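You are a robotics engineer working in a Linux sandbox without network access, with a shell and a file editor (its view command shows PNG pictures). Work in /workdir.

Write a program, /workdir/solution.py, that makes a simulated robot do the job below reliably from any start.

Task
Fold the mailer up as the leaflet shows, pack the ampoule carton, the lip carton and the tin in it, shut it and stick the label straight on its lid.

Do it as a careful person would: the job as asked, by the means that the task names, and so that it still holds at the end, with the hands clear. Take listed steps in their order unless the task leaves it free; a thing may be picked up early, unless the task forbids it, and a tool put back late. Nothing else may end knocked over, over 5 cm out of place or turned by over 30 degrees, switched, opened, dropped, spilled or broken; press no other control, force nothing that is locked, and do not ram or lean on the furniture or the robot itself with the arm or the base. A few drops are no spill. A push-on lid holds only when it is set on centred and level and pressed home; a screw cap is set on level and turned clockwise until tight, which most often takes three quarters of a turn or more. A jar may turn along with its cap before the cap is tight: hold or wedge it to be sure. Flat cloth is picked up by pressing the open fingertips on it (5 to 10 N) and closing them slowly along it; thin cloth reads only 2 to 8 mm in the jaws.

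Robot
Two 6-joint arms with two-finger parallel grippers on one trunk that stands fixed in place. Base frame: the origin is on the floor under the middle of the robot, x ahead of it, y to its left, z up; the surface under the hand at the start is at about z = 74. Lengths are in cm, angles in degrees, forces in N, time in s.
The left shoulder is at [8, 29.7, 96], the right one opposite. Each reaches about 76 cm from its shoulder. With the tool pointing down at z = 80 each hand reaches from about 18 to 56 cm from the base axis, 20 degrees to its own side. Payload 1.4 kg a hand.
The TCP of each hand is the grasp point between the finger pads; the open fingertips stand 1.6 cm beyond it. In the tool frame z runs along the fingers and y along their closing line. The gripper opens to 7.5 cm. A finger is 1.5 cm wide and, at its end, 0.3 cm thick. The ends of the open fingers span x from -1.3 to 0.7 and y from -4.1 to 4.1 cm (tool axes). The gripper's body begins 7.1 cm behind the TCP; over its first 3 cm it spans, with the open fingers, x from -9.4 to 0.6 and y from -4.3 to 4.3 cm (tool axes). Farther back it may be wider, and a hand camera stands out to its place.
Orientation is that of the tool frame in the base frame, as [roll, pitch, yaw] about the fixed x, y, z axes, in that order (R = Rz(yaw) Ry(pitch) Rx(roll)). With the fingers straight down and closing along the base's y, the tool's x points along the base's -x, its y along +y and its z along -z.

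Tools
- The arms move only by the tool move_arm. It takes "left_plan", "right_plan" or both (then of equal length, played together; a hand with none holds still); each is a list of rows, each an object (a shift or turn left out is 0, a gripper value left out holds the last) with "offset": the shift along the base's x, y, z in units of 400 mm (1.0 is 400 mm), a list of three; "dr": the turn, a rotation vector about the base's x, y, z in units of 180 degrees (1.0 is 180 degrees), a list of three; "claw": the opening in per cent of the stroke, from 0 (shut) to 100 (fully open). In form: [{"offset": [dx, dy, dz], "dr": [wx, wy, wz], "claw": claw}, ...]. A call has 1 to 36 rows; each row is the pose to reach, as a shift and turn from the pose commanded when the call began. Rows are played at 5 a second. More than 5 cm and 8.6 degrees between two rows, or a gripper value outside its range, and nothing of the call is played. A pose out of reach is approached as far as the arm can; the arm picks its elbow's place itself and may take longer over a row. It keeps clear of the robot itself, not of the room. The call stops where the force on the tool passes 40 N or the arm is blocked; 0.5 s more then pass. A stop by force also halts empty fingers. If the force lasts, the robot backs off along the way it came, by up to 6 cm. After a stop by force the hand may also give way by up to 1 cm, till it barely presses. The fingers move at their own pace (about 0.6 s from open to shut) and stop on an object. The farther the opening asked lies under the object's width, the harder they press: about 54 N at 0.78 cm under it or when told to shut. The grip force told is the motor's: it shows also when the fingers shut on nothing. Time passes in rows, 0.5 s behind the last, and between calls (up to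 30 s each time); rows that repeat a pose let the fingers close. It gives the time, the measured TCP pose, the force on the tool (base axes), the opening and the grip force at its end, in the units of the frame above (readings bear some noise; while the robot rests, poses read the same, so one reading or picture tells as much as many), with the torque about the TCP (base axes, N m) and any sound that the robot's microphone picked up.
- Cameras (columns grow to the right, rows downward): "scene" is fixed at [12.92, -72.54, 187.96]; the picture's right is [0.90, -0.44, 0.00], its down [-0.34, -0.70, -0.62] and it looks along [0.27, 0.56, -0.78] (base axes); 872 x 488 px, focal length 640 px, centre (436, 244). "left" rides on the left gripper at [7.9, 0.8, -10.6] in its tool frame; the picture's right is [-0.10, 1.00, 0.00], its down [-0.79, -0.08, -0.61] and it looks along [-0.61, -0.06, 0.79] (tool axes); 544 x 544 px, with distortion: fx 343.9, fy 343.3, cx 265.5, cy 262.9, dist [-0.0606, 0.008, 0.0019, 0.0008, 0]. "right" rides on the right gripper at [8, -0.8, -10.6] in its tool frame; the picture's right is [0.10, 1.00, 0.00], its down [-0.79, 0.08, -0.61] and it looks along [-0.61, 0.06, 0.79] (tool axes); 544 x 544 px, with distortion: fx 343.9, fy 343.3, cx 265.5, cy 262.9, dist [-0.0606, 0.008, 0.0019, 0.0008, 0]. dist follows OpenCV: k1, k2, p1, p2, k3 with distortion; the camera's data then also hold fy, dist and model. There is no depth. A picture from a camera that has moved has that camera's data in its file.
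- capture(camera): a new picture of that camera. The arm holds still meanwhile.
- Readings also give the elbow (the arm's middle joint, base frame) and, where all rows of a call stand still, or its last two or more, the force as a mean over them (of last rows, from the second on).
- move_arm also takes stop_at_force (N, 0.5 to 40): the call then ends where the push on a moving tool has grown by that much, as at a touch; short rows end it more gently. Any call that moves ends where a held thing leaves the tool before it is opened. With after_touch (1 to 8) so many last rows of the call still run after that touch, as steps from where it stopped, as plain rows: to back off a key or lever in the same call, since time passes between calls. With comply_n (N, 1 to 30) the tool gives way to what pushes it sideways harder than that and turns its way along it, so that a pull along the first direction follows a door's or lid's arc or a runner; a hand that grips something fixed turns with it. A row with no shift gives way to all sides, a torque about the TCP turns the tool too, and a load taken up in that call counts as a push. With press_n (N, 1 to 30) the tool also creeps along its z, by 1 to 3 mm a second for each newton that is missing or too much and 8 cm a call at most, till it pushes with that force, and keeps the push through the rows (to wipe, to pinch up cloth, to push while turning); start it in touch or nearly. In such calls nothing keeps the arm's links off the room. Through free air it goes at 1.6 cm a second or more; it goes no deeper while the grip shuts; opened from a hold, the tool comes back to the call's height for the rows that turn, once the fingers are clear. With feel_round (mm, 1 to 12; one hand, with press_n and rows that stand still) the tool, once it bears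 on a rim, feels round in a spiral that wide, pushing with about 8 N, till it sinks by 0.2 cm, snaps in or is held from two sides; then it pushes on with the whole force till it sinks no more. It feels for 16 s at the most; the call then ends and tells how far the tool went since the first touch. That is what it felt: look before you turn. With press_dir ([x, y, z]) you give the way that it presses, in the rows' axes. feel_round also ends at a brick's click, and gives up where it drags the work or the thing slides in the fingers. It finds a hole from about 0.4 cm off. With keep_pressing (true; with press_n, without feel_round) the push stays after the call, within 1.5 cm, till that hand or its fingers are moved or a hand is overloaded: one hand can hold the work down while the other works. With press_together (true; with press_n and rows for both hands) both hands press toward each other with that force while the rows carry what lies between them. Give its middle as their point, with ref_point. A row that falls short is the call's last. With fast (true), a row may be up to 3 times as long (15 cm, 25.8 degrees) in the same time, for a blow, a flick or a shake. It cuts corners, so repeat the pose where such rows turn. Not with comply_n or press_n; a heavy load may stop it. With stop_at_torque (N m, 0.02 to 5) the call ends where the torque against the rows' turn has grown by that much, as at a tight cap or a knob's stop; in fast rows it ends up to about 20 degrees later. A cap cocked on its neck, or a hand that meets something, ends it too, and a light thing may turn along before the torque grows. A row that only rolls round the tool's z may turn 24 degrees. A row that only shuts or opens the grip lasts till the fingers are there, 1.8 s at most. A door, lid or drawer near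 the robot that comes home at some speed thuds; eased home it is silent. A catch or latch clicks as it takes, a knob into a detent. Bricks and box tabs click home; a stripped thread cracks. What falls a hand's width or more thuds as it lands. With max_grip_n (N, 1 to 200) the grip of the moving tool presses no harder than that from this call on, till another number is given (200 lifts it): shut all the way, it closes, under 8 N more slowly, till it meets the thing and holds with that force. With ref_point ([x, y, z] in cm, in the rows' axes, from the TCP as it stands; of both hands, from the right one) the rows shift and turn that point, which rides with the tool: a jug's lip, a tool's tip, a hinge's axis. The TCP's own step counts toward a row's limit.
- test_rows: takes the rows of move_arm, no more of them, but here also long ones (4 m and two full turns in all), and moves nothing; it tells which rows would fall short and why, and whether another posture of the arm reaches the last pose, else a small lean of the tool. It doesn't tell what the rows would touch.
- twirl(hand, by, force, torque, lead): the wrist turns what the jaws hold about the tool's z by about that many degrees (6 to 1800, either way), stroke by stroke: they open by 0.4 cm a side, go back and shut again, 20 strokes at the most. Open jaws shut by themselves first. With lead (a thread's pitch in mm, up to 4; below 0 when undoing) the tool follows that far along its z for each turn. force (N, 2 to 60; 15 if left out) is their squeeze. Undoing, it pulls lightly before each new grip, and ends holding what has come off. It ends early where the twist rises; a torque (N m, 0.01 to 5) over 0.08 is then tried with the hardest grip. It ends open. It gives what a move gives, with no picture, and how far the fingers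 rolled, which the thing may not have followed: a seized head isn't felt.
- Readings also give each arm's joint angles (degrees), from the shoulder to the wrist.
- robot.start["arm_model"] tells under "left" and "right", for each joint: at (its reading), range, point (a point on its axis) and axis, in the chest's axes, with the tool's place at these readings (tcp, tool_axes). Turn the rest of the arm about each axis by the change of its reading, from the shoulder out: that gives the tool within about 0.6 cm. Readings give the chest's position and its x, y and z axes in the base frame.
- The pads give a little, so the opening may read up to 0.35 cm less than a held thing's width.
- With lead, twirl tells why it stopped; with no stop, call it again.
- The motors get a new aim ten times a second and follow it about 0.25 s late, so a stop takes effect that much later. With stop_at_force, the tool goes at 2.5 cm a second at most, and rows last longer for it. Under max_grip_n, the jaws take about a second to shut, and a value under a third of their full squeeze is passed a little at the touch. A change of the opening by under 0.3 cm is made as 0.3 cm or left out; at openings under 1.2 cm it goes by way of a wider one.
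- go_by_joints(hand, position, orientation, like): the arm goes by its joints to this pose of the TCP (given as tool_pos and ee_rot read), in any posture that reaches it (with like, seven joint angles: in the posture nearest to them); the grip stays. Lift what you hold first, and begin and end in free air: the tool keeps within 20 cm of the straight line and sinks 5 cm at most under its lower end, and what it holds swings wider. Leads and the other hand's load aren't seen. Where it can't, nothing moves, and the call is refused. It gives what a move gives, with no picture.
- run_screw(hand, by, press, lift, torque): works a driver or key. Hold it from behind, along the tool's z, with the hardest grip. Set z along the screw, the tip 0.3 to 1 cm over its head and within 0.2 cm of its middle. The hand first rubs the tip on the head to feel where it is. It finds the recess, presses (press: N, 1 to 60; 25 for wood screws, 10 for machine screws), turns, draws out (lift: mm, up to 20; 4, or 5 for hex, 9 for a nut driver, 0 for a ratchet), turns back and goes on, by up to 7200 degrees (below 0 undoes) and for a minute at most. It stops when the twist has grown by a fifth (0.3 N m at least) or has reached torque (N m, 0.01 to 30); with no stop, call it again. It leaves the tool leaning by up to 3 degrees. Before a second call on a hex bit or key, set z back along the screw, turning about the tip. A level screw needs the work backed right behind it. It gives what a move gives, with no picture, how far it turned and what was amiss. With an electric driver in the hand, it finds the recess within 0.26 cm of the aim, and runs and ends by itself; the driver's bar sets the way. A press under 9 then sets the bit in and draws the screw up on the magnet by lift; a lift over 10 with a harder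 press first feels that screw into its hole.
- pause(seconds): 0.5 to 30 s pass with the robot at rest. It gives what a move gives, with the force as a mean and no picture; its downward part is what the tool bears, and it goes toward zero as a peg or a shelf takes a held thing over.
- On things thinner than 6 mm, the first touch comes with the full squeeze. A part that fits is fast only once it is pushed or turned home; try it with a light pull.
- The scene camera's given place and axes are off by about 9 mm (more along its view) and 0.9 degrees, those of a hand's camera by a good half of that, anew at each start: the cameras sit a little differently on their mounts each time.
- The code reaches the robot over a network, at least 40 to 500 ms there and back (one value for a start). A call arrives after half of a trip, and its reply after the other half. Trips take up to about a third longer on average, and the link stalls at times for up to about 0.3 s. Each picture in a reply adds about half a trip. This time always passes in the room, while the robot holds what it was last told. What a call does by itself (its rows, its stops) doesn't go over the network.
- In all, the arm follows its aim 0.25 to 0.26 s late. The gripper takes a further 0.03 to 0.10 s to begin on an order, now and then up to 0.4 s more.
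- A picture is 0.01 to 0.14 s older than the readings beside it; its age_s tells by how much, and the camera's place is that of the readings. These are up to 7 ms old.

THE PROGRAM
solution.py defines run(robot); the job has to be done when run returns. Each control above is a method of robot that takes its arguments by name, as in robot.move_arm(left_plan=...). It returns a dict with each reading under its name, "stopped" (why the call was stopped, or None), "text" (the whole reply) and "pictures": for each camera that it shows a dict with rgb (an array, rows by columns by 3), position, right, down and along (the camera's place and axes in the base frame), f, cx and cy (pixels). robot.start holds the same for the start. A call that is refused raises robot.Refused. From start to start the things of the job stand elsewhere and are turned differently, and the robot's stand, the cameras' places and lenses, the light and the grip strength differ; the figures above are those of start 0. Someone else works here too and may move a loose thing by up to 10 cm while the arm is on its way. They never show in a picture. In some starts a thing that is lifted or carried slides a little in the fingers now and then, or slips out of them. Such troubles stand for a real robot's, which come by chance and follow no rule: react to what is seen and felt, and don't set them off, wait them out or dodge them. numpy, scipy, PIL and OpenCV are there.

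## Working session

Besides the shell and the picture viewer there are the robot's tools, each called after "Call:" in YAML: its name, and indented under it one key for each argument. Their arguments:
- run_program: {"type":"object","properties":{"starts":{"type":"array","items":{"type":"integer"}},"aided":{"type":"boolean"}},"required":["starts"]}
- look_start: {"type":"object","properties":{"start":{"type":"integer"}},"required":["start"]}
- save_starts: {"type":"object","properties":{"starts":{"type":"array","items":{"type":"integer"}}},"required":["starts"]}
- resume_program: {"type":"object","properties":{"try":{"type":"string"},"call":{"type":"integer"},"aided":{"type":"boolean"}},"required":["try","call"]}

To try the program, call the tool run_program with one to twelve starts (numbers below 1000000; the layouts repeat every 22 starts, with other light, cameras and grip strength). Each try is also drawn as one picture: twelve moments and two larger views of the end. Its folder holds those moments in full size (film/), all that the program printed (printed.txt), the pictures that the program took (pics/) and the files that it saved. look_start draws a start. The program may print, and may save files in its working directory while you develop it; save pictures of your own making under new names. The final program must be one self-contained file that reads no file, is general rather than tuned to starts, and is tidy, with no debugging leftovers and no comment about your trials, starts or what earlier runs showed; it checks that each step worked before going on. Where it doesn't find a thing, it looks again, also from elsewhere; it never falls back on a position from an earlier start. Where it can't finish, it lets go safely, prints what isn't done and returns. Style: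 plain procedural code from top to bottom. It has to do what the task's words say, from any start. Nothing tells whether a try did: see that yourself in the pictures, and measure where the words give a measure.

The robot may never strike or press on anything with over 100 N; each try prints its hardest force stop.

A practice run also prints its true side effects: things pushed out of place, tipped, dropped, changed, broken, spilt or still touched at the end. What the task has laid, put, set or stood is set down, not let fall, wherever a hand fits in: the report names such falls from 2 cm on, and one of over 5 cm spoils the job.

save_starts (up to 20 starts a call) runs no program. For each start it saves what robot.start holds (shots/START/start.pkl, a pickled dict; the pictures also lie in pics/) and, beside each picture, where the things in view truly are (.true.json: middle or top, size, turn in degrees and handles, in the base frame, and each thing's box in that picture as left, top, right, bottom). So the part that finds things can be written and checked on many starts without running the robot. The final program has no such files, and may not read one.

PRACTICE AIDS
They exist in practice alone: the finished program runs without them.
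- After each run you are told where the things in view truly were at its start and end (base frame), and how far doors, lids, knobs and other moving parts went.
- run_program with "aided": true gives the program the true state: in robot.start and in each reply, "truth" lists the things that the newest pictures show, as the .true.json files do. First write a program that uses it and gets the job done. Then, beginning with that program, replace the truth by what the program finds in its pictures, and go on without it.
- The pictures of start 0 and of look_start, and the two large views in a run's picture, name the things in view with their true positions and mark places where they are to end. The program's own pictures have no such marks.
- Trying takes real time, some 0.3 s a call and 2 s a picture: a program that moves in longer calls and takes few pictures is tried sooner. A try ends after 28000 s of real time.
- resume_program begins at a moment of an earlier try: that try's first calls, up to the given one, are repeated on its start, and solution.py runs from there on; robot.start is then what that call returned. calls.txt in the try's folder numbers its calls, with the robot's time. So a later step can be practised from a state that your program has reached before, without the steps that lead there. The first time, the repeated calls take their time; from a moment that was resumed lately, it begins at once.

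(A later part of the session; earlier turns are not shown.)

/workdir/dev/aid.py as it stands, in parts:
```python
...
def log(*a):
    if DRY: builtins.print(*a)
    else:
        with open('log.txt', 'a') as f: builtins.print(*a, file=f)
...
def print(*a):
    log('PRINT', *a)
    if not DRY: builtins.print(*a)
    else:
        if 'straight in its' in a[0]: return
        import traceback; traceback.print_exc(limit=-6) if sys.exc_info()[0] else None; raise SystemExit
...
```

```bash
cd /workdir && sed -n 1,149p src/10_arm.py; cat src/20_mailer.py
```

```text
"""Folds the mailer, packs the three goods in it, shuts it and sticks the label on its lid.

Lengths are in cm, angles in degrees and forces in N. Places on the mailer are given as
(u, v, z): u along the floor to the right, v toward the lid, z above the table. A hand's
strokes are written as for the right hand, and mirrored in u for the left.
"""
import re
from collections import namedtuple
from itertools import dropwhile, product
from types import SimpleNamespace

import cv2
import numpy as np
from scipy.optimize import least_squares
from scipy.spatial import cKDTree
from scipy.spatial.transform import Rotation

HANDS = ('left', 'right')
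OTHER = {'left': 'right', 'right': 'left'}
OUTWARD = {'left': -1, 'right': 1}
TABLE = 74.0
X, Y, Z = np.eye(3)
S = SimpleNamespace()


class Failed(Exception):
    """A step that could not be done."""


# ---------------------------------------------------------------- geometry

def about(axis, degrees):
    return Rotation.from_rotvec(np.multiply.outer(degrees, axis), degrees=True).as_matrix()


def turn_between(a, b):
    """The rotation vector, in degrees, that takes orientation a to b."""
    return Rotation.from_matrix(b @ np.swapaxes(a, -1, -2)).as_rotvec(degrees=True)


def turned(vector):
    return Rotation.from_rotvec(vector, degrees=True).as_matrix()


def cos_sin(degrees):
    return np.cos(np.radians(degrees)), np.sin(np.radians(degrees))


def wrap(degrees, period=360):
    return (degrees + period / 2) % period - period / 2


def length(vectors):
    return np.linalg.norm(vectors, axis=-1)


# ---------------------------------------------------------------- the arms

LIMITS = np.array([[-148, 173], [-88, 118], [22, 175], [-88, 88], [2, 178], [-118, 118]], float)
STIFFNESS = np.array([80, 80, 80, 10, 10, 10.0])
JOINT_FRICTION = np.array([0.3, 0.9, 0.55, 0.45, 0.4, 0.4])
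TOOL_DOWN = np.diag([-1.0, 1.0, -1.0])
FINGERTIP = 1.6
WRIST_TO_TIP = np.array([4.4, 0, 16.63 + FINGERTIP])
FULL_GAP, PALM, MOST_STRAIN = 7.5, 8.7, 19.5
BEAM, SHOULDER_RADIUS = (16.3, 88.7), 6.5


def row_of_balls(link, first, last, radius, count):
    return [(link, *centre, radius) for centre in np.linspace(first, last, count)]


# Link (upper arm, forearm, wrist, hand), centre in that link's frame and radius.
ARM_BALLS = np.array(
    row_of_balls(0, (0, 0, 13), (0, 0, 26.4), 4.2, 3)
    + row_of_balls(1, (0, 0, 0), (2.3, 0, 6), 5.5, 2)
    + row_of_balls(1, (4, 0, 7), (21, 0, 5), 3.2, 6)
    + row_of_balls(1, (24.6, 0, 6), (24.6, 0, 6), 4.6, 1)
    + row_of_balls(1, (26.5, -4, 6), (26.5, 4, 6), 1.6, 2)
    + row_of_balls(2, (8, -2, 1), (8, -2, 1), 2.2, 1)
    + row_of_balls(2, (0.4, 0, 6), (4.5, 0, 2.6), 2.9, 3)
    + row_of_balls(2, (5, 0, 0), (7.2, 0, -1.2), 2.8, 2)
    + row_of_balls(2, (7.5, 0, 1), (7.5, 0, 2.4), 2.6, 2)
    + row_of_balls(3, (-4.4, 0, -19.6), (-4.4, 0, -13.6), 3.0, 3)
    + row_of_balls(3, (-8, -2.9, -10.2), (-0.8, -2.9, -10.2), 1.6, 4)
    + row_of_balls(3, (-8, 2.9, -10.2), (-0.8, 2.9, -10.2), 1.6, 4)
    + row_of_balls(3, (-8, 0, -10.2), (-0.8, 0, -10.2), 1.6, 2)
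    + row_of_balls(3, (1, 0, -13.1), (6, 0, -13.1), 1.2, 3)
    + row_of_balls(3, (8.5, 0, -13), (8.5, 0, -13), 2.2, 1))
# A finger and its link as balls: centre from the fingertip, and radius.
FINGER_BALLS = np.array([(0, 0.15, -0.5, 0.5), (-0.4, 0.3, -2, 0.7), (0, 0.5, -4, 0.7), (-2.3, 0.5, -4, 0.7),
                         (-0.2, 0.8, -6.6, 0.9), (-2.2, 0.8, -6.6, 0.9), (-4.2, 0.8, -6.6, 0.9), (-4.2, 3.1, -8, 0.8)])

NO_LOAD = np.zeros((0, 4))
# An arm's error: the offsets of its six joints, and a shift and a turn of the fingertips in the base frame.
NO_ERROR = np.zeros(12)

# A waypoint: the middle between the fingertips, the tool's axes, the push and the opening.
Way = namedtuple('Way', 'p R push gap')


def shoulder(hand):
    return np.array([6, -30.0 * OUTWARD[hand], 96])


def joints_for(hand, p, R):
    """Joint angles for stacks of fingertip poses; an elbow angle of zero marks those out of reach."""
    side = -OUTWARD[hand]
    wrist = p - R @ WRIST_TO_TIP - shoulder(hand)
    azimuth = np.degrees(np.arctan2(wrist[:, 1], wrist[:, 0]))
    pitch, roll, spin = Rotation.from_matrix(about(Z, -azimuth) @ R @ TOOL_DOWN).as_euler('YXZ', degrees=True).T
    out = length(wrist[:, :2]) - 2 + 7.4 * cos_sin(pitch)[1]
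    up = wrist[:, 2] + 7.4 * cos_sin(pitch)[0]
    upper, fore = 26.4, np.hypot(24.5, 6)
    cosine = (out ** 2 + up ** 2 - upper ** 2 - fore ** 2) / (2 * upper * fore)
    bend = np.arccos(np.clip(cosine, -1, 1))
    second = np.degrees(np.arctan2(out, up) - np.arctan2(fore * np.sin(bend), upper + fore * np.cos(bend)))
    third = np.degrees(bend + np.arctan2(6, 24.5)) - 100 * np.maximum(cosine - 1, 0)
    return np.column_stack([-side * azimuth, second, third, pitch - second - third + 180, 90 + side * roll, side * spin])


def link_frames(hand, q, error):
    """Origins and axes of the upper arm, the forearm, the wrist and the fingertips."""
    side, q = -OUTWARD[hand], q + error[:6]
    swing = about(Z, -side * q[:, 0])
    upper = swing @ about(Y, q[:, 1])
    fore = upper @ about(Y, q[:, 2] - 90)
    wrist = fore @ about(Y, q[:, 3] - 90)
    tool = wrist @ about(X, side * (q[:, 4] - 90)) @ about(Z, side * q[:, 5]) @ TOOL_DOWN
    root = shoulder(hand) + error[6:9] + swing @ [2, 0, 0]
    elbow = root + upper @ [0, 0, 26.4]
    joint = elbow + fore @ [24.5, 0, 6] + wrist @ [0, 0, -7.4]
    return np.stack([root, elbow, joint, joint + tool @ WRIST_TO_TIP], 1), np.stack([upper, fore, wrist, turned(error[9:]) @ tool], 1)


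def tip_poses(hand, q, error=NO_ERROR):
    origins, axes = link_frames(hand, q, error)
    return origins[:, 3], axes[:, 3]


def joints_of(hand, ways, error=NO_ERROR):
    return joints_for(hand, np.array([w.p for w in ways]) - error[6:9], turned(-error[9:]) @ np.array([w.R for w in ways])) - error[:6]


def as_true(hand, way):
    """Where the fingertips truly are when they read like this."""
    p, R = tip_poses(hand, joints_of(hand, [way]), S.error[hand])
    return way._replace(p=p[0], R=R[0])



# ---------------------------------------------------------------- the mailer

CARD = 0.3
FLOOR_U, FLOOR_V, WALL = 10.33, 5.65, 6.8
EAR_U, TOP_U, INNER_U, FLAP_U = 10.0, 17.12, 17.8, 24.32
LID_V, TUCK_V, WING_U = 12.45, 23.38, 9.25
EAR = np.array([(EAR_U, 6.03), (15.1, 6.03), (15.1, 10.75), (12.7, 12.1), (EAR_U, 12.2)])
WING = np.array([(WING_U, 12.72), (10.2, 12.85), (11.4, 13.35), (13.05, 14.7), (15.02, 17.3), (15.02, 20.7), (WING_U, 22.85)])
NOTCH = np.array([(-1.15, 0), (-0.95, 0.55), (-0.55, 0.92), (0, 1.05), (0.55, 0.92), (0.95, 0.55), (1.15, 0)]) - (0, LID_V)
TAB = np.array([(FLAP_U, 1.85), (FLAP_U + 0.25, 2.2), (FLAP_U + 0.25, 3.65), (FLAP_U, 4.0)])

# A panel: the one it hangs on, a point of its hinge, the way it runs from there, and its flat outline.
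Panel = namedtuple('Panel', 'parent hinge runs outline')


def rectangle(u0, u1, v0, v1):
    return np.array([(u0, v0), (u1, v0), (u1, v1), (u0, v1)])


def blank_panels():
    panels = {
        'floor': Panel(None, (0, 0), Y, rectangle(-FLOOR_U, FLOOR_U, -FLOOR_V, FLOOR_V)),
        'front wall': Panel('floor', (0, -FLOOR_V), -Y, np.vstack([rectangle(EAR_U, -EAR_U, -FLOOR_V, -LID_V)[[3, 0, 1, 2]], NOTCH])),
        'back wall': Panel('floor', (0, FLOOR_V), Y, rectangle(-EAR_U, EAR_U, FLOOR_V, LID_V)),
        'lid': Panel('back wall', (0, LID_V), Y, rectangle(-WING_U, WING_U, LID_V, TUCK_V)),
        'tuck flap': Panel('lid', (0, TUCK_V), Y, np.array([(-8.75, TUCK_V), (8.75, TUCK_V), (8.75, 27.5), (8.2, 28.9),
                                                           (6.8, 29.5), (-6.8, 29.5), (-8.2, 28.9), (-8.75, 27.5)]))}
    for side, s in OUTWARD.items():
        for name, parent, hinge, outline in (
                ('front ear', 'front wall', EAR_U, EAR * (1, -1)),
                ('back ear', 'back wall', EAR_U, EAR),
                ('wing', 'lid', WING_U, WING),
                ('outer wall', 'floor', FLOOR_U, rectangle(FLOOR_U, TOP_U, -FLOOR_V, FLOOR_V)),
                ('wall top', side + ' outer wall', TOP_U, rectangle(TOP_U, INNER_U, -5.35, 5.35)),
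                ('inner wall', side + ' wall top', INNER_U,
                 np.array([(INNER_U, -5.3), (FLAP_U, -5), *TAB[::-1] * (1, -1), *TAB, (FLAP_U, 5), (INNER_U, 5.3)]))):
            panels[f'{side} {name}'] = Panel(parent, (s * hinge, 0), s * X, outline * (s, 1))
    return panels


PANELS = blank_panels()
SLOTS = [rectangle(9.42, 9.88, 1.77, 4.12) * signs for signs in product((-1, 1), (-1, 1))]


def panel_frames(folds):
    """For each panel the turn and shift that take its flat outline to its place on the mailer."""
    frames = {None: (np.eye(3), CARD / 2 * Z)}
    for name, panel in PANELS.items():
        R, t = frames[panel.parent]
        fold, hinge = about(np.cross(panel.runs, Z), folds.get(name, 0.0)), np.array([*panel.hinge, 0])
        frames[name] = R @ fold, t + R @ (hinge - fold @ hinge)
    return frames


def grid_in(outline, step):
    low, high = outline.min(0), outline.max(0)
    axes = [np.linspace(a, b, int(np.ceil((b - a) / step)) + 1) for a, b in zip(low, high)]
    contour = outline.astype(np.float32)
    return np.array([p for p in product(*axes) if cv2.pointPolygonTest(contour, p, True) > -0.2])


def along_outline(outline, step):
    return np.vstack([np.linspace(a, b, int(np.ceil(length(b - a) / step)), endpoint=False)
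                      for a, b in zip(outline, np.roll(outline, -1, 0))])


PANEL_POINTS = {name: grid_in(panel.outline, 1.3) for name, panel in PANELS.items()}
BLANK_OUTLINE = np.pad(np.vstack([along_outline(panel.outline, 3) for panel in PANELS.values()]), ((0, 0), (0, 1)))


def placed(pose, points):
    """Points of a thing's own frame in the base frame, for its pose (x, y, yaw) on the table."""
    return np.asarray(points) @ about(Z, pose[2]).T + (pose[0], pose[1], TABLE)


def mailer_points(folds, without=()):
    frames = panel_frames(folds)
    return placed(S.mailer, np.vstack([points @ frames[name][0][:, :2].T + frames[name][1]
                                       for name, points in PANEL_POINTS.items() if name not in without]))


def edge_height(name):
    R, t = panel_frames(S.folds)[name]
    return (PANEL_POINTS[name] @ R[:, :2].T + t)[:, 2].max()


def tool(lean=0, forward=0, yaw=0, spin=0):
    """Tool axes on the mailer. At zero the fingers point down and close along u, with the camera in front.

    The hand leans out to its own side and the fingers point forward; a spin of 90 puts the camera outside.
    """
    return about(Z, -yaw) @ about(Y, lean) @ about(X, forward) @ about(Z, spin + 90) @ TOOL_DOWN


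def at(hand, place, R, gap=0.0, push=(0, 0, 0), finger=None, pose=None):
    """A waypoint on the mailer, mirrored for the left hand.

    With finger (a direction), it is the tip of the finger on that side that comes to the place.
    """
    place = np.array(place, float)
    if finger is not None:
        place -= np.sign(R[:, 1] @ finger) * gap / 2 * R[:, 1]
    pose = S.mailer if pose is None else pose
    to_base = about(Z, pose[2]) @ np.diag([OUTWARD[hand], 1, 1])
    return Way(placed(pose, np.zeros(3)) + to_base @ place, to_base @ R @ np.diag([1, OUTWARD[hand], 1]), to_base @ np.array(push, float), gap)


def dip(R):
    """How far the lowest corner of the shut fingers lies under the middle of their tips."""
    return 0.5 * abs(R[2, 0]) + 0.3 * abs(R[2, 1])


def tip_on_mailer(hand):
    offset = as_true(hand, reading(hand)).p - placed(S.mailer, np.zeros(3))
    return offset @ about(Z, S.mailer[2]) * (OUTWARD[hand], 1, 1)


# ---------------------------------------------------------------- choosing postures and routes

CLUTTER_TOP, FEEDER_TOP = 1.5, 7.5
SIZES = {'feeder': (13.5, 13.3), 'label': (8.5, 11)}


def obstacles(without=(), sweeps=()):
    """Points of all that stands on the table, with the mailer also in the given further states of folding."""
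    clouds = [mailer_points({**S.folds, **folds}, without) for folds in ({}, *sweeps)]
    for name, (width, depth) in SIZES.items():
        if name in S.places and name not in without:
            top = grid_in(rectangle(-width / 2, width / 2, -depth / 2, depth / 2), 1.5)
            clouds += [placed(S.places[name], np.c_[top, np.full(len(top), z)]) for z in np.arange(FEEDER_TOP + 0.8, 4, -1.4)]
    if 'clutter' not in without:
        clouds.append(S.clutter + CLUTTER_TOP * Z)
    points = np.vstack([*clouds, shoulder('left') - 50 * X])
    return cKDTree(points[points[:, 2] > TABLE + 0.9])


def swept(hand, ways, berth=0.0):
    """The balls that the arm fills along these waypoints, as it stands and as it is commanded, with a berth round its wrist."""
    dense = filled({hand: list(ways)}, 3, 10)[hand]
    (q, commanded, strain), gaps = loaded_joints(hand, dense), [w.gap for w in dense]
    centres, radii = arm_balls(hand, q, gaps, S.error[hand])
    q, centres = np.vstack([q, commanded]), np.vstack([centres, arm_balls(hand, commanded, gaps, NO_ERROR)[0]])
    radii[:len(ARM_BALLS)] += berth * (ARM_BALLS[:, 0] == 2)
    trees = {radius: cKDTree(centres[:, radii == radius].reshape(-1, 3)) for radius in np.unique(radii)}
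    return SimpleNamespace(q=q, centres=centres, radii=radii, real=len(dense), strain=strain, trees=trees)


def room_for(arm, cloud, other):
    """For each step, the least room between an arm and the table, the things on it, the robot's body and the other arm."""
    centres = arm.centres[:arm.real]
    rooms = [(cloud.query(centres, distance_upper_bound=9)[0] - arm.radii).min(1),
             (centres[..., 2] - TABLE - arm.radii)[:, :len(ARM_BALLS)].min(1)]
    ahead, above = arm.centres[:, 5:, 0] - BEAM[0], arm.centres[:, 5:, 2] - BEAM[1]
    own = [np.hypot(np.maximum(ahead, 0), np.maximum(above, 0)) + np.minimum(np.maximum(ahead, above), 0) - arm.radii[5:],
           length(abs(arm.centres[:, 14:, :2]) - shoulder('left')[:2]) - SHOULDER_RADIUS - arm.radii[14:]]
    for radius, tree in other.trees.items() if other else ():
        own.append(tree.query(arm.centres, distance_upper_bound=radius + 10)[0] - arm.radii - radius - 1)
    return np.concatenate([*rooms, np.hstack(own).min(1) - S.wariness]).reshape(-1, arm.real).min(0)


def trouble(hand, ways, cloud, other):
    """A cost that grows as the waypoints near the joints' limits, a stretched arm, a strained wrist or a collision."""
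    arm = swept(hand, ways)
    margin = limit_margin(arm.q)
    if margin < 1:
        return 1000 - margin
    room = room_for(arm, cloud, other).min()
    return (max(7 - margin, 0) + 0.015 * max(55 - arm.q[:, 2].min(), 0) ** 2 + 0.3 * max(arm.strain - 13, 0)
            + max(arm.strain - MOST_STRAIN, 0) + 4 * max(1.5 - room, 0) + 30 * max(0.3 - room, 0))


def standing(hand):
    return swept(hand, [S.aim[hand]])


def cheapest(candidates, rough, further, most=None):
    """The candidate with the least sum of a rough cost and a further one that takes long to work out, and that sum."""
    best, least = None, np.inf
    for cost, candidate in sorted(((rough(candidate), candidate) for candidate in candidates), key=lambda pair: pair[0])[:most]:
        if cost >= least:
            break
        cost += further(candidate)
        if cost < least:
            best, least = candidate, cost
    return best, least


def least_trouble(hand, make, cloud, other, **choices):
    """The arguments for make whose waypoints are the least trouble, and that trouble. Of each choice the first is liked best."""
    def arguments(ranks):
        return {name: values[rank] for (name, values), rank in zip(choices.items(), ranks)}
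    best, least = cheapest(product(*(range(len(values)) for values in choices.values())), lambda ranks: 0.5 * sum(ranks),
                           lambda ranks: trouble(hand, make(**arguments(ranks)), cloud, other))
    return arguments(best), least


def choose(hand, make, cloud, other, **choices):
    best, least = least_trouble(hand, make, cloud, other, **choices)
    if least >= 1000:
        raise Failed(f'the {hand} hand finds no posture for its work')
    return best


def by_joints(hand, nodes):
    """Waypoints that lead from node to node evenly in all joints."""
    q = joints_of(hand, nodes, S.error[hand])
    ways = []
    for k, node in enumerate(nodes[1:]):
        if 0 in (k, len(nodes) - 2 - k) and length(node.p - nodes[k].p) == 0:
            continue
        count = steps_between(nodes[k], node, 3, 6)
        inner = tip_poses(hand, np.linspace(q[k], q[k + 1], count + 1), S.error[hand])
        gaps = np.linspace(nodes[k].gap, node.gap, count + 1)
        ways += [Way(p, R, np.zeros(3), gap) for p, R, gap in zip(*inner, gaps)][1:-1] + [node]
    return ways


def parked(hand, gap):
    return Way(np.array([31, -27.0 * OUTWARD[hand], TABLE + 20]), TOOL_DOWN, np.zeros(3), gap)


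def travel(hand, goal, **options):
    """Goes through free air by the most direct route that keeps clear."""
    here = shifted(S.aim[hand], 0)
    cloud, other, out = obstacles(), standing(OTHER[hand]), -OUTWARD[hand] * Y
    detours = [up * Z + aside * out - back * X for up, aside, back in (
        (0, 0, 0), (5, 0, 0), (2, 5, 0), (3, 0, 6), (11, 0, 0), (3, 7, 8), (9, 0, 7), (6, 12, 4), (2, 0, 17), (2, 21, 0), (2, 5, 25))]

    def route(first, last):
        return by_joints(hand, [here, shifted(here, first), shifted(goal, last), goal])

    def crowding(pair):
        arm = swept(hand, [here, *route(*pair)])
        if limit_margin(arm.q) <= -2:
            return np.inf
        room = room_for(arm, cloud, other)
        return (np.maximum(3 - room, 0) ** 2).sum() + 30 * max(0.5 - room.min(), 0) + max(3 - limit_margin(arm.q), 0)
    best = cheapest(product(detours, detours), lambda pair: 0.15 * length(np.array(pair)).sum(), crowding)[0]
    if best is None:
        raise Failed(f'the {hand} hand finds no way to its work')
    stroke(hand, route(*best), cm=4, degrees=8, **options)
    true_up(hand)


def park(hand):
    travel(hand, parked(hand, S.aim[hand].gap))


def arrive(goals):
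    """Brings both hands to their goals, the one first that the other is less in the way of."""
    cloud = obstacles()
    costs = {hand: trouble(hand, [goal], cloud, standing(OTHER[hand])) for hand, goal in goals.items()}
    order = sorted(goals, key=costs.get)
    if costs[order[0]] > 6:
        park(order[1])
    for hand in order:
        travel(hand, goals[hand])
```

```bash
cd /workdir && cat src/42_slide.py src/44_ears.py; awk '{ if (length($0)>120) n++; if (length($0)>130) m++; if (length($0)>140) k++} END {print n,m,k}' src/*.py; python3 -c "import black" ; python3 -c "import yapf"; python3 -c "import autopep8"; python3 -c "import pyflakes"; python3 -c "import pycodestyle"; python3 --version
```

```text
# ---------------------------------------------------------------- holding and sliding the mailer by its walls

def side_of(hand):
    return [f'{hand} {name}' for name in ('outer wall', 'wall top', 'inner wall', 'front ear', 'back ear')]


def pinch(hand, name, force=200):
    grip(hand, 0, force, wait=0.2)
    if reading(hand).gap < 0.1:
        raise Failed(f'the {hand} hand missed the {name}')


def release(hand, gap=3, back=7):
    stroke(hand, [shifted(S.aim[hand], 0)], settle=0)
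    grip(hand, gap)
    stroke(hand, [shifted(S.aim[hand], back * Z)], cm=2.5, settle=0)


def hold_front_wall(hand, avoid):
    """Takes the front wall from above, sets it a little short of upright and presses it on the table."""
    def make(u, lean):
        R = about(X, 4) @ tool(lean, spin=90)
        return [at(hand, (u, -FLOOR_V - 0.25, z), R, gap, (0, 0, -down))
                for z, gap, down in ((10, 4, 0), (7, 4, 0), (4.5, 3, 0), (4.5, 0, 0), (4.5, 0, 14))]
    chosen = choose(hand, make, obstacles(without=['front wall']), swept(OTHER[hand], avoid), u=(3.5, 5, 6.2), lean=(15, 25, 35))
    arrive({hand: make(**chosen)[0], OTHER[hand]: avoid[0]})
    look(hand)
    ways = make(**chosen)
    stroke(hand, ways[:3], cm=2.5)
    pinch(hand, 'front wall')
    stroke(hand, ways[4:])


def hold_side_wall(hand, avoid):
    """Pinches a finished side wall from above and presses it on the table."""
    def make(forward, v):
        return [at(hand, (FLOOR_U - 0.35, v, z), tool(0, forward), gap, (0, 0, -down))
                for z, gap, down in ((10.5, 3.4, 0), (7.5, 3.4, 0), (2.8, 3.4, 0), (2.8, 0, 0), (2.8, 0, 10))]
    chosen = choose(hand, make, obstacles(without=side_of(hand)), swept(OTHER[hand], avoid), forward=(28, 24, 20, 34, 15), v=(-0.5, -2))
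    arrive({hand: make(**chosen)[0], OTHER[hand]: avoid[0]})
    look(hand)
    ways = make(**chosen)
    stroke(hand, ways[:3], cm=2)
    pinch(hand, 'side wall')
    stroke(hand, ways[4:])


def moved(way, pose, target):
    """A waypoint that has gone along with the mailer from one pose to another."""
    turn = about(Z, target[2] - pose[2])
    return Way(placed(target, np.zeros(3)) + turn @ (way.p - placed(pose, np.zeros(3))), turn @ way.R, turn @ way.push, way.gap)


def slide_box(target):
    """Slides the mailer toward the target pose by a wall that stands."""
    hand = 'left' if target[1] + S.mailer[1] > 0 or S.latched == {'left'} else 'right'
    (hold_side_wall if hand in S.latched else hold_front_wall)(hand, [parked(OTHER[hand], S.aim[OTHER[hand]].gap)])
    held, target = S.aim[hand]._replace(push=-2 * Z), np.r_[target[:2], S.mailer[2] + np.clip(wrap(target[2] - S.mailer[2]), -30, 30)]
    stroke(hand, [held, moved(held, S.mailer, target)])
    S.mailer = target
    release(hand)
    look(hand)


def make_room(unfit, *later, strokes=()):
    """Unless it lies well enough, slides the mailer to where it suits the next work and, if that can be, the later work.

    Each of the strokes of the next work is a hand and the lists of waypoints that it may choose from.
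    """
    frames, cloud, first = panel_frames(S.folds), obstacles(without=NAMES[1:]), S.mailer
    outline = np.vstack([along_outline(panel.outline, 3) @ frames[name][0][:, :2].T + frames[name][1] for name, panel in PANELS.items()])
    poses = np.array([*product(np.arange(BEST_X - 2, BEST_X + 6), np.arange(-21, 25, 1.5), (-110, -100, -90, -80, -70))])

    def rough(pose):
        overlap = max(1.5 - room_at(placed(pose, outline)).min(), 0)
        return (unfit(pose) + overlap * (2 + 2 * overlap) + 0.5 * max(abs(wrap(pose[2] + 90)) - 20, 0)
                + 4 * too_near(pose, S.edge + (0 if 'right' in S.latched else 2), (-FLOOR_U, FLOOR_U), -FLOOR_V))

    def hampered(pose):
        return sum(min(trouble(hand, [moved(way, first, pose) for way in ways], cloud, None) for ways in options) for hand, options in strokes)
    for bearable in (3, 6):
        cost = rough(S.mailer) + hampered(S.mailer)
        if cost > bearable:
            best = cheapest(poses, lambda pose: rough(pose) + min(0.4 * sum(other(pose) for other in later), 4) + askew(pose), hampered, 150)[0]
            if cost > rough(best) + hampered(best) + bearable:
                slide_box(best)


# ---------------------------------------------------------------- folding flaps that stand

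def lead_round(hand, ways):
    """Goes along waypoints whose push is a mere direction, never far ahead of the flap, with the force that it is felt to need.

    The hand that holds the mailer pushes against it.
    """
    def finger(way):
        return way.p + np.sign(ways[0].R[:, 1] @ ways[0].push) * way.gap / 2 * way.R[:, 1]
    holder, force, left = S.aim[OTHER[hand]], 0.0, ways
    for _ in range(22):
        push = force * left[0].push
        together({hand: [left[:4][-1]._replace(push=push)],
                  OTHER[hand]: [holder._replace(push=holder.push - 0.8 * push * (1, 1, 0))]}, 1.5)
        here = finger(as_true(hand, reading(hand)))
        before, left = len(left), list(dropwhile(lambda way: (here - finger(way)) @ way.push > 0, ways))
        if len(left) < 3:
            return
        force = np.clip(felt(hand) @ left[0].push + 1.3 * (len(left) >= before), 0, 13)


def pinch_fold_ways(hand, hinge, runs, toward, R, radius, start, end=140, depth=0.0):
    """One open finger leads a standing flap round its hinge. Both then press it flat at this depth from the hinge, if any."""
    def way(angle, push=0.0, behind=0.5, room=1.0, radius=radius):
        (c, s), radius = cos_sin(angle), min(radius, np.interp(angle, (30, 90), (radius, 4.2)))
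        height = radius * s - behind * c
        gap = (max(height, 0.6) if angle < 90 else height) + room
        return at(hand, hinge + runs * (radius * c + behind * s) + toward * height, R, gap, push * (toward * c - runs * s), toward)

    def off(near):
        return shifted(near, -6.5 * near.R[:, 2])
    first = min(start, 20) - 20
    entry = way(first, behind=1.3, room=2.2)
    parts = SimpleNamespace(enter=[off(entry), entry], carry=[way(angle, 1) for angle in np.arange(end, first + 15, -4)[::-1]])
    if depth:
        parts.close = [way(145, room=0.15)]
        parts.shut = [at(hand, hinge - depth * runs + 0.15 * toward, R)]
        parts.leave = [way(150, room=0.3, radius=depth + 0.5), way(130, radius=depth + 0.8), way(110), way(90, behind=1.0)]
    else:
        parts.close = [way(100)]
        parts.leave = [way(80), way(55, behind=1.0)]
    parts.leave.append(off(parts.leave[-1]))
    return parts


def pinch_fold(hand, ways, pressed=0.0):
    holder = S.aim[OTHER[hand]]
    stroke(hand, ways.enter, cm=2.5, settle=0)
    lead_round(hand, ways.carry)
    together({hand: ways.close, OTHER[hand]: [holder]})
    if pressed:
        stroke(hand, ways.shut, settle=round(5 * pressed), max_grip_n=40)


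def fold_front_ear(hand):
    make_room(unfit_for_front_ears, unfit_for_back_ears, unfit_for_left_wall)
    name = hand + ' front ear'

    def make(lean, forward):
        hinge = np.array([EAR_U + 0.3, -FLOOR_V - 0.15, 2.6])
        return pinch_fold_ways(hand, hinge, X, Y, tool(lean, forward, spin=90), 3.6, min(S.folds[name], -20), depth=2.7)
    chosen = choose(hand, lambda **choice: joined(make(**choice)), obstacles(without=[name, 'front wall']), None,
                    lean=(28, 20, 12), forward=(6, 0))
    S.unsure = [name, 'front wall']
    hold_front_wall(OTHER[hand], joined(make(**chosen)))
    look(hand)
    ways = make(**chosen)
    pinch_fold(hand, ways, pressed=1.0)
    stroke(hand, ways.leave, max_grip_n=200)
    look(hand, {name: (-30, 10, 50, 92)})
    release(OTHER[hand])


def fold_back_ear(hand):
    """The ear is folded flat on the lying back wall, so that it springs back to upright."""
    def far(pose):
        return far_off(pose, hand, (16, 8.5), 52) + 2 * far_off(pose, OTHER[hand], (4, 4), 53)
    name, flap = hand + ' back ear', Flap(np.array([EAR_U, 8.5, 0]), X, 5.1)
    postures = [tool(0, forward, yaw) for yaw in (0, 15, 25) for forward in (8, 15, 22)]
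    make_room(far, unfit_for_back_ears, unfit_for_left_wall,
              strokes=[(hand, [joined(pry_ways(hand, flap, R)) + joined(scoop_ways(hand, flap, R, (35, 40))) for R in postures[::2]])])
    chosen = choose(hand, lambda **choice: joined(scoop_ways(hand, flap, **choice)), obstacles(without=[name]), None,
                    R=postures, leans=[(45, 45), (35, 40), (25, 35)])
    S.unsure = [name]
    pry_up(hand, name, flap, postures, [(3, 4), (5, 3.5)], joined(scoop_ways(hand, flap, **chosen)), [{name: 90}, {name: 130}])
    ways = scoop_ways(hand, flap, **chosen)
    stroke(hand, ways.enter[:1], cm=3, settle=0)
    stroke(hand, ways.enter[1:] + ways.carry, settle=8)
    stroke(hand, ways.leave, cm=1.8)
    look(hand, {name: (20, 55, 96)})
    let_go(OTHER[hand])
117 46 17
Python 3.13.15Traceback (most recent call last):
  File "<string>", line 1, in <module>
    import black
ModuleNotFoundError: No module named 'black'
Traceback (most recent call last):
  File "<string>", line 1, in <module>
    import yapf
ModuleNotFoundError: No module named 'yapf'
Traceback (most recent call last):
  File "<string>", line 1, in <module>
    import autopep8
ModuleNotFoundError: No module named 'autopep8'
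Traceback (most recent call last):
  File "<string>", line 1, in <module>
    import pyflakes
ModuleNotFoundError: No module named 'pyflakes'
Traceback (most recent call last):
  File "<string>", line 1, in <module>
    import pycodestyle
ModuleNotFoundError: No module named 'pycodestyle'
```

```bash
cd /workdir && for d in runs/080_start* runs/085_start*; do python3 - $d <<'E'
import sys,re
d=sys.argv[1]; T=open(d+'/log.txt').read()
out=[]
for sec in re.split(r'\n(?===)',T):
    m=re.match(r'== \d+_fold_back_ear_(l|r)',sec)
    if m:
        out.append(m[1]+':'+' '.join(re.findall(m[1]+r'be:(-?\d+/-?\d+)',sec)))
    m=re.match(r'== \d+_fold_front_wall',sec)
    if m: out.append('fw:'+' '.join(re.findall(r'fw:(-?\d+/-?\d+)',sec)))
    m=re.match(r'== \d+_build_(l|r)',sec)
    if m:
        L=[l for l in sec.split('\n') if ' roll_side ' in l or 'click' in l]
        k=[i for i,l in enumerate(L) if 'click' in l]
        out.append(f'click{m[1]}@{k}')
print(d[5:],' | '.join(out))
E
done
```

```text
080_start10 fw:36/36 85/84 | r:14/17 98/96 | l:20/22 99/96 | clickl@[6] | clickr@[6]
080_start12 fw:34/34 84/84 | r:20/21 98/95 | l:21/23 98/95 | clickl@[3] | clickr@[6]
080_start16 fw:37/36 85/85 | r:20/22 98/96 | l:23/24 98/96 | clickl@[12] | clickr@[3]
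080_start18 fw:37/37 85/85 | r:18/20 98/96 | l:23/24 99/96 | clickl@[3] | clickr@[9]
080_start19 fw:36/36 84/85 | r:18/21 97/95 | l:17/19 103/95 | clickl@[12] | clickr@[3]
080_start2 fw:35/34 84/84 | r:19/20 97/95 | l:8/12 29/31 97/95 | clickl@[6] | clickr@[6]
080_start20 fw:38/38 86/86 | r:12/15 33/34 99/96 | l:22/25 100/96 | clickl@[6] | clickr@[7]
080_start3 fw:40/39 84/84 | r:25/26 97/95 | l:24/25 98/95 | clickl@[6] | clickr@[6]
080_start4 fw:37/37 85/85 | r:15/18 98/96 | l:16/17 99/96 | clickl@[9] | clickr@[9]
080_start6 fw:35/34 85/85 | r:19/21 99/96 | l:24/25 99/96 | clickl@[3] | clickr@[3]
080_start8 fw:37/36 84/84 | r:12/14 34/34 98/96 | l:25/26 98/95 | clickl@[26] | clickr@[6]
080_start9 fw:36/35 88/88 | r:10/13 34/35 97/96 | l:15/18 100/96 | clickl@[11] | clickr@[9]
085_start100 fw:35/35 84/84 | r:22/24 97/95 | l:20/22 98/95 | clickl@[9] | clickr@[9]
085_start101 fw:32/32 84/83 | r:18/20 98/96 | l:16/18 97/95 | clickl@[15] | clickr@[9]
085_start102 fw:30/29 85/85 | r:21/22 98/95 | l:24/25 100/95 | clickl@[6] | clickr@[3]
085_start103 fw:35/36 83/83 | r:24/25 97/95 | l:19/21 97/95 | clickl@[12] | clickr@[5]
085_start104 fw:34/34 84/84 | r:22/24 99/96 | l:18/20 104/96 | clickl@[9] | clickr@[9]
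085_start105 fw:37/36 84/84 | r:19/21 100/96 | l:11/14 32/33 103/96 | clickl@[40] | clickr@[42] | clickr@[] | clickr@[9]
085_start106 fw:34/34 85/85 | r:22/24 97/96 | l:22/24 99/95 | clickl@[3] | clickr@[3]
085_start107 fw:38/38 91/86 | r:20/22 98/96 | l:18/20 103/96 | clickl@[15] | clickr@[3]
085_start108 fw:37/37 85/85 | r:15/17 98/96 | l:19/21 101/96 | clickl@[5] | clickr@[9]
085_start109 fw:35/34 86/85 | r:10/13 34/35 98/96 | l:14/16 98/96 | clickl@[9] | clickr@[6]
085_start110 fw:36/36 84/85 | r:12/14 38/38 99/96 | l:19/21 98/96 | clickl@[3] | clickr@[3]
085_start111 fw:37/37 85/85 | r:19/21 98/96 | l:14/16 101/95 | clickl@[12] | clickr@[3]
```

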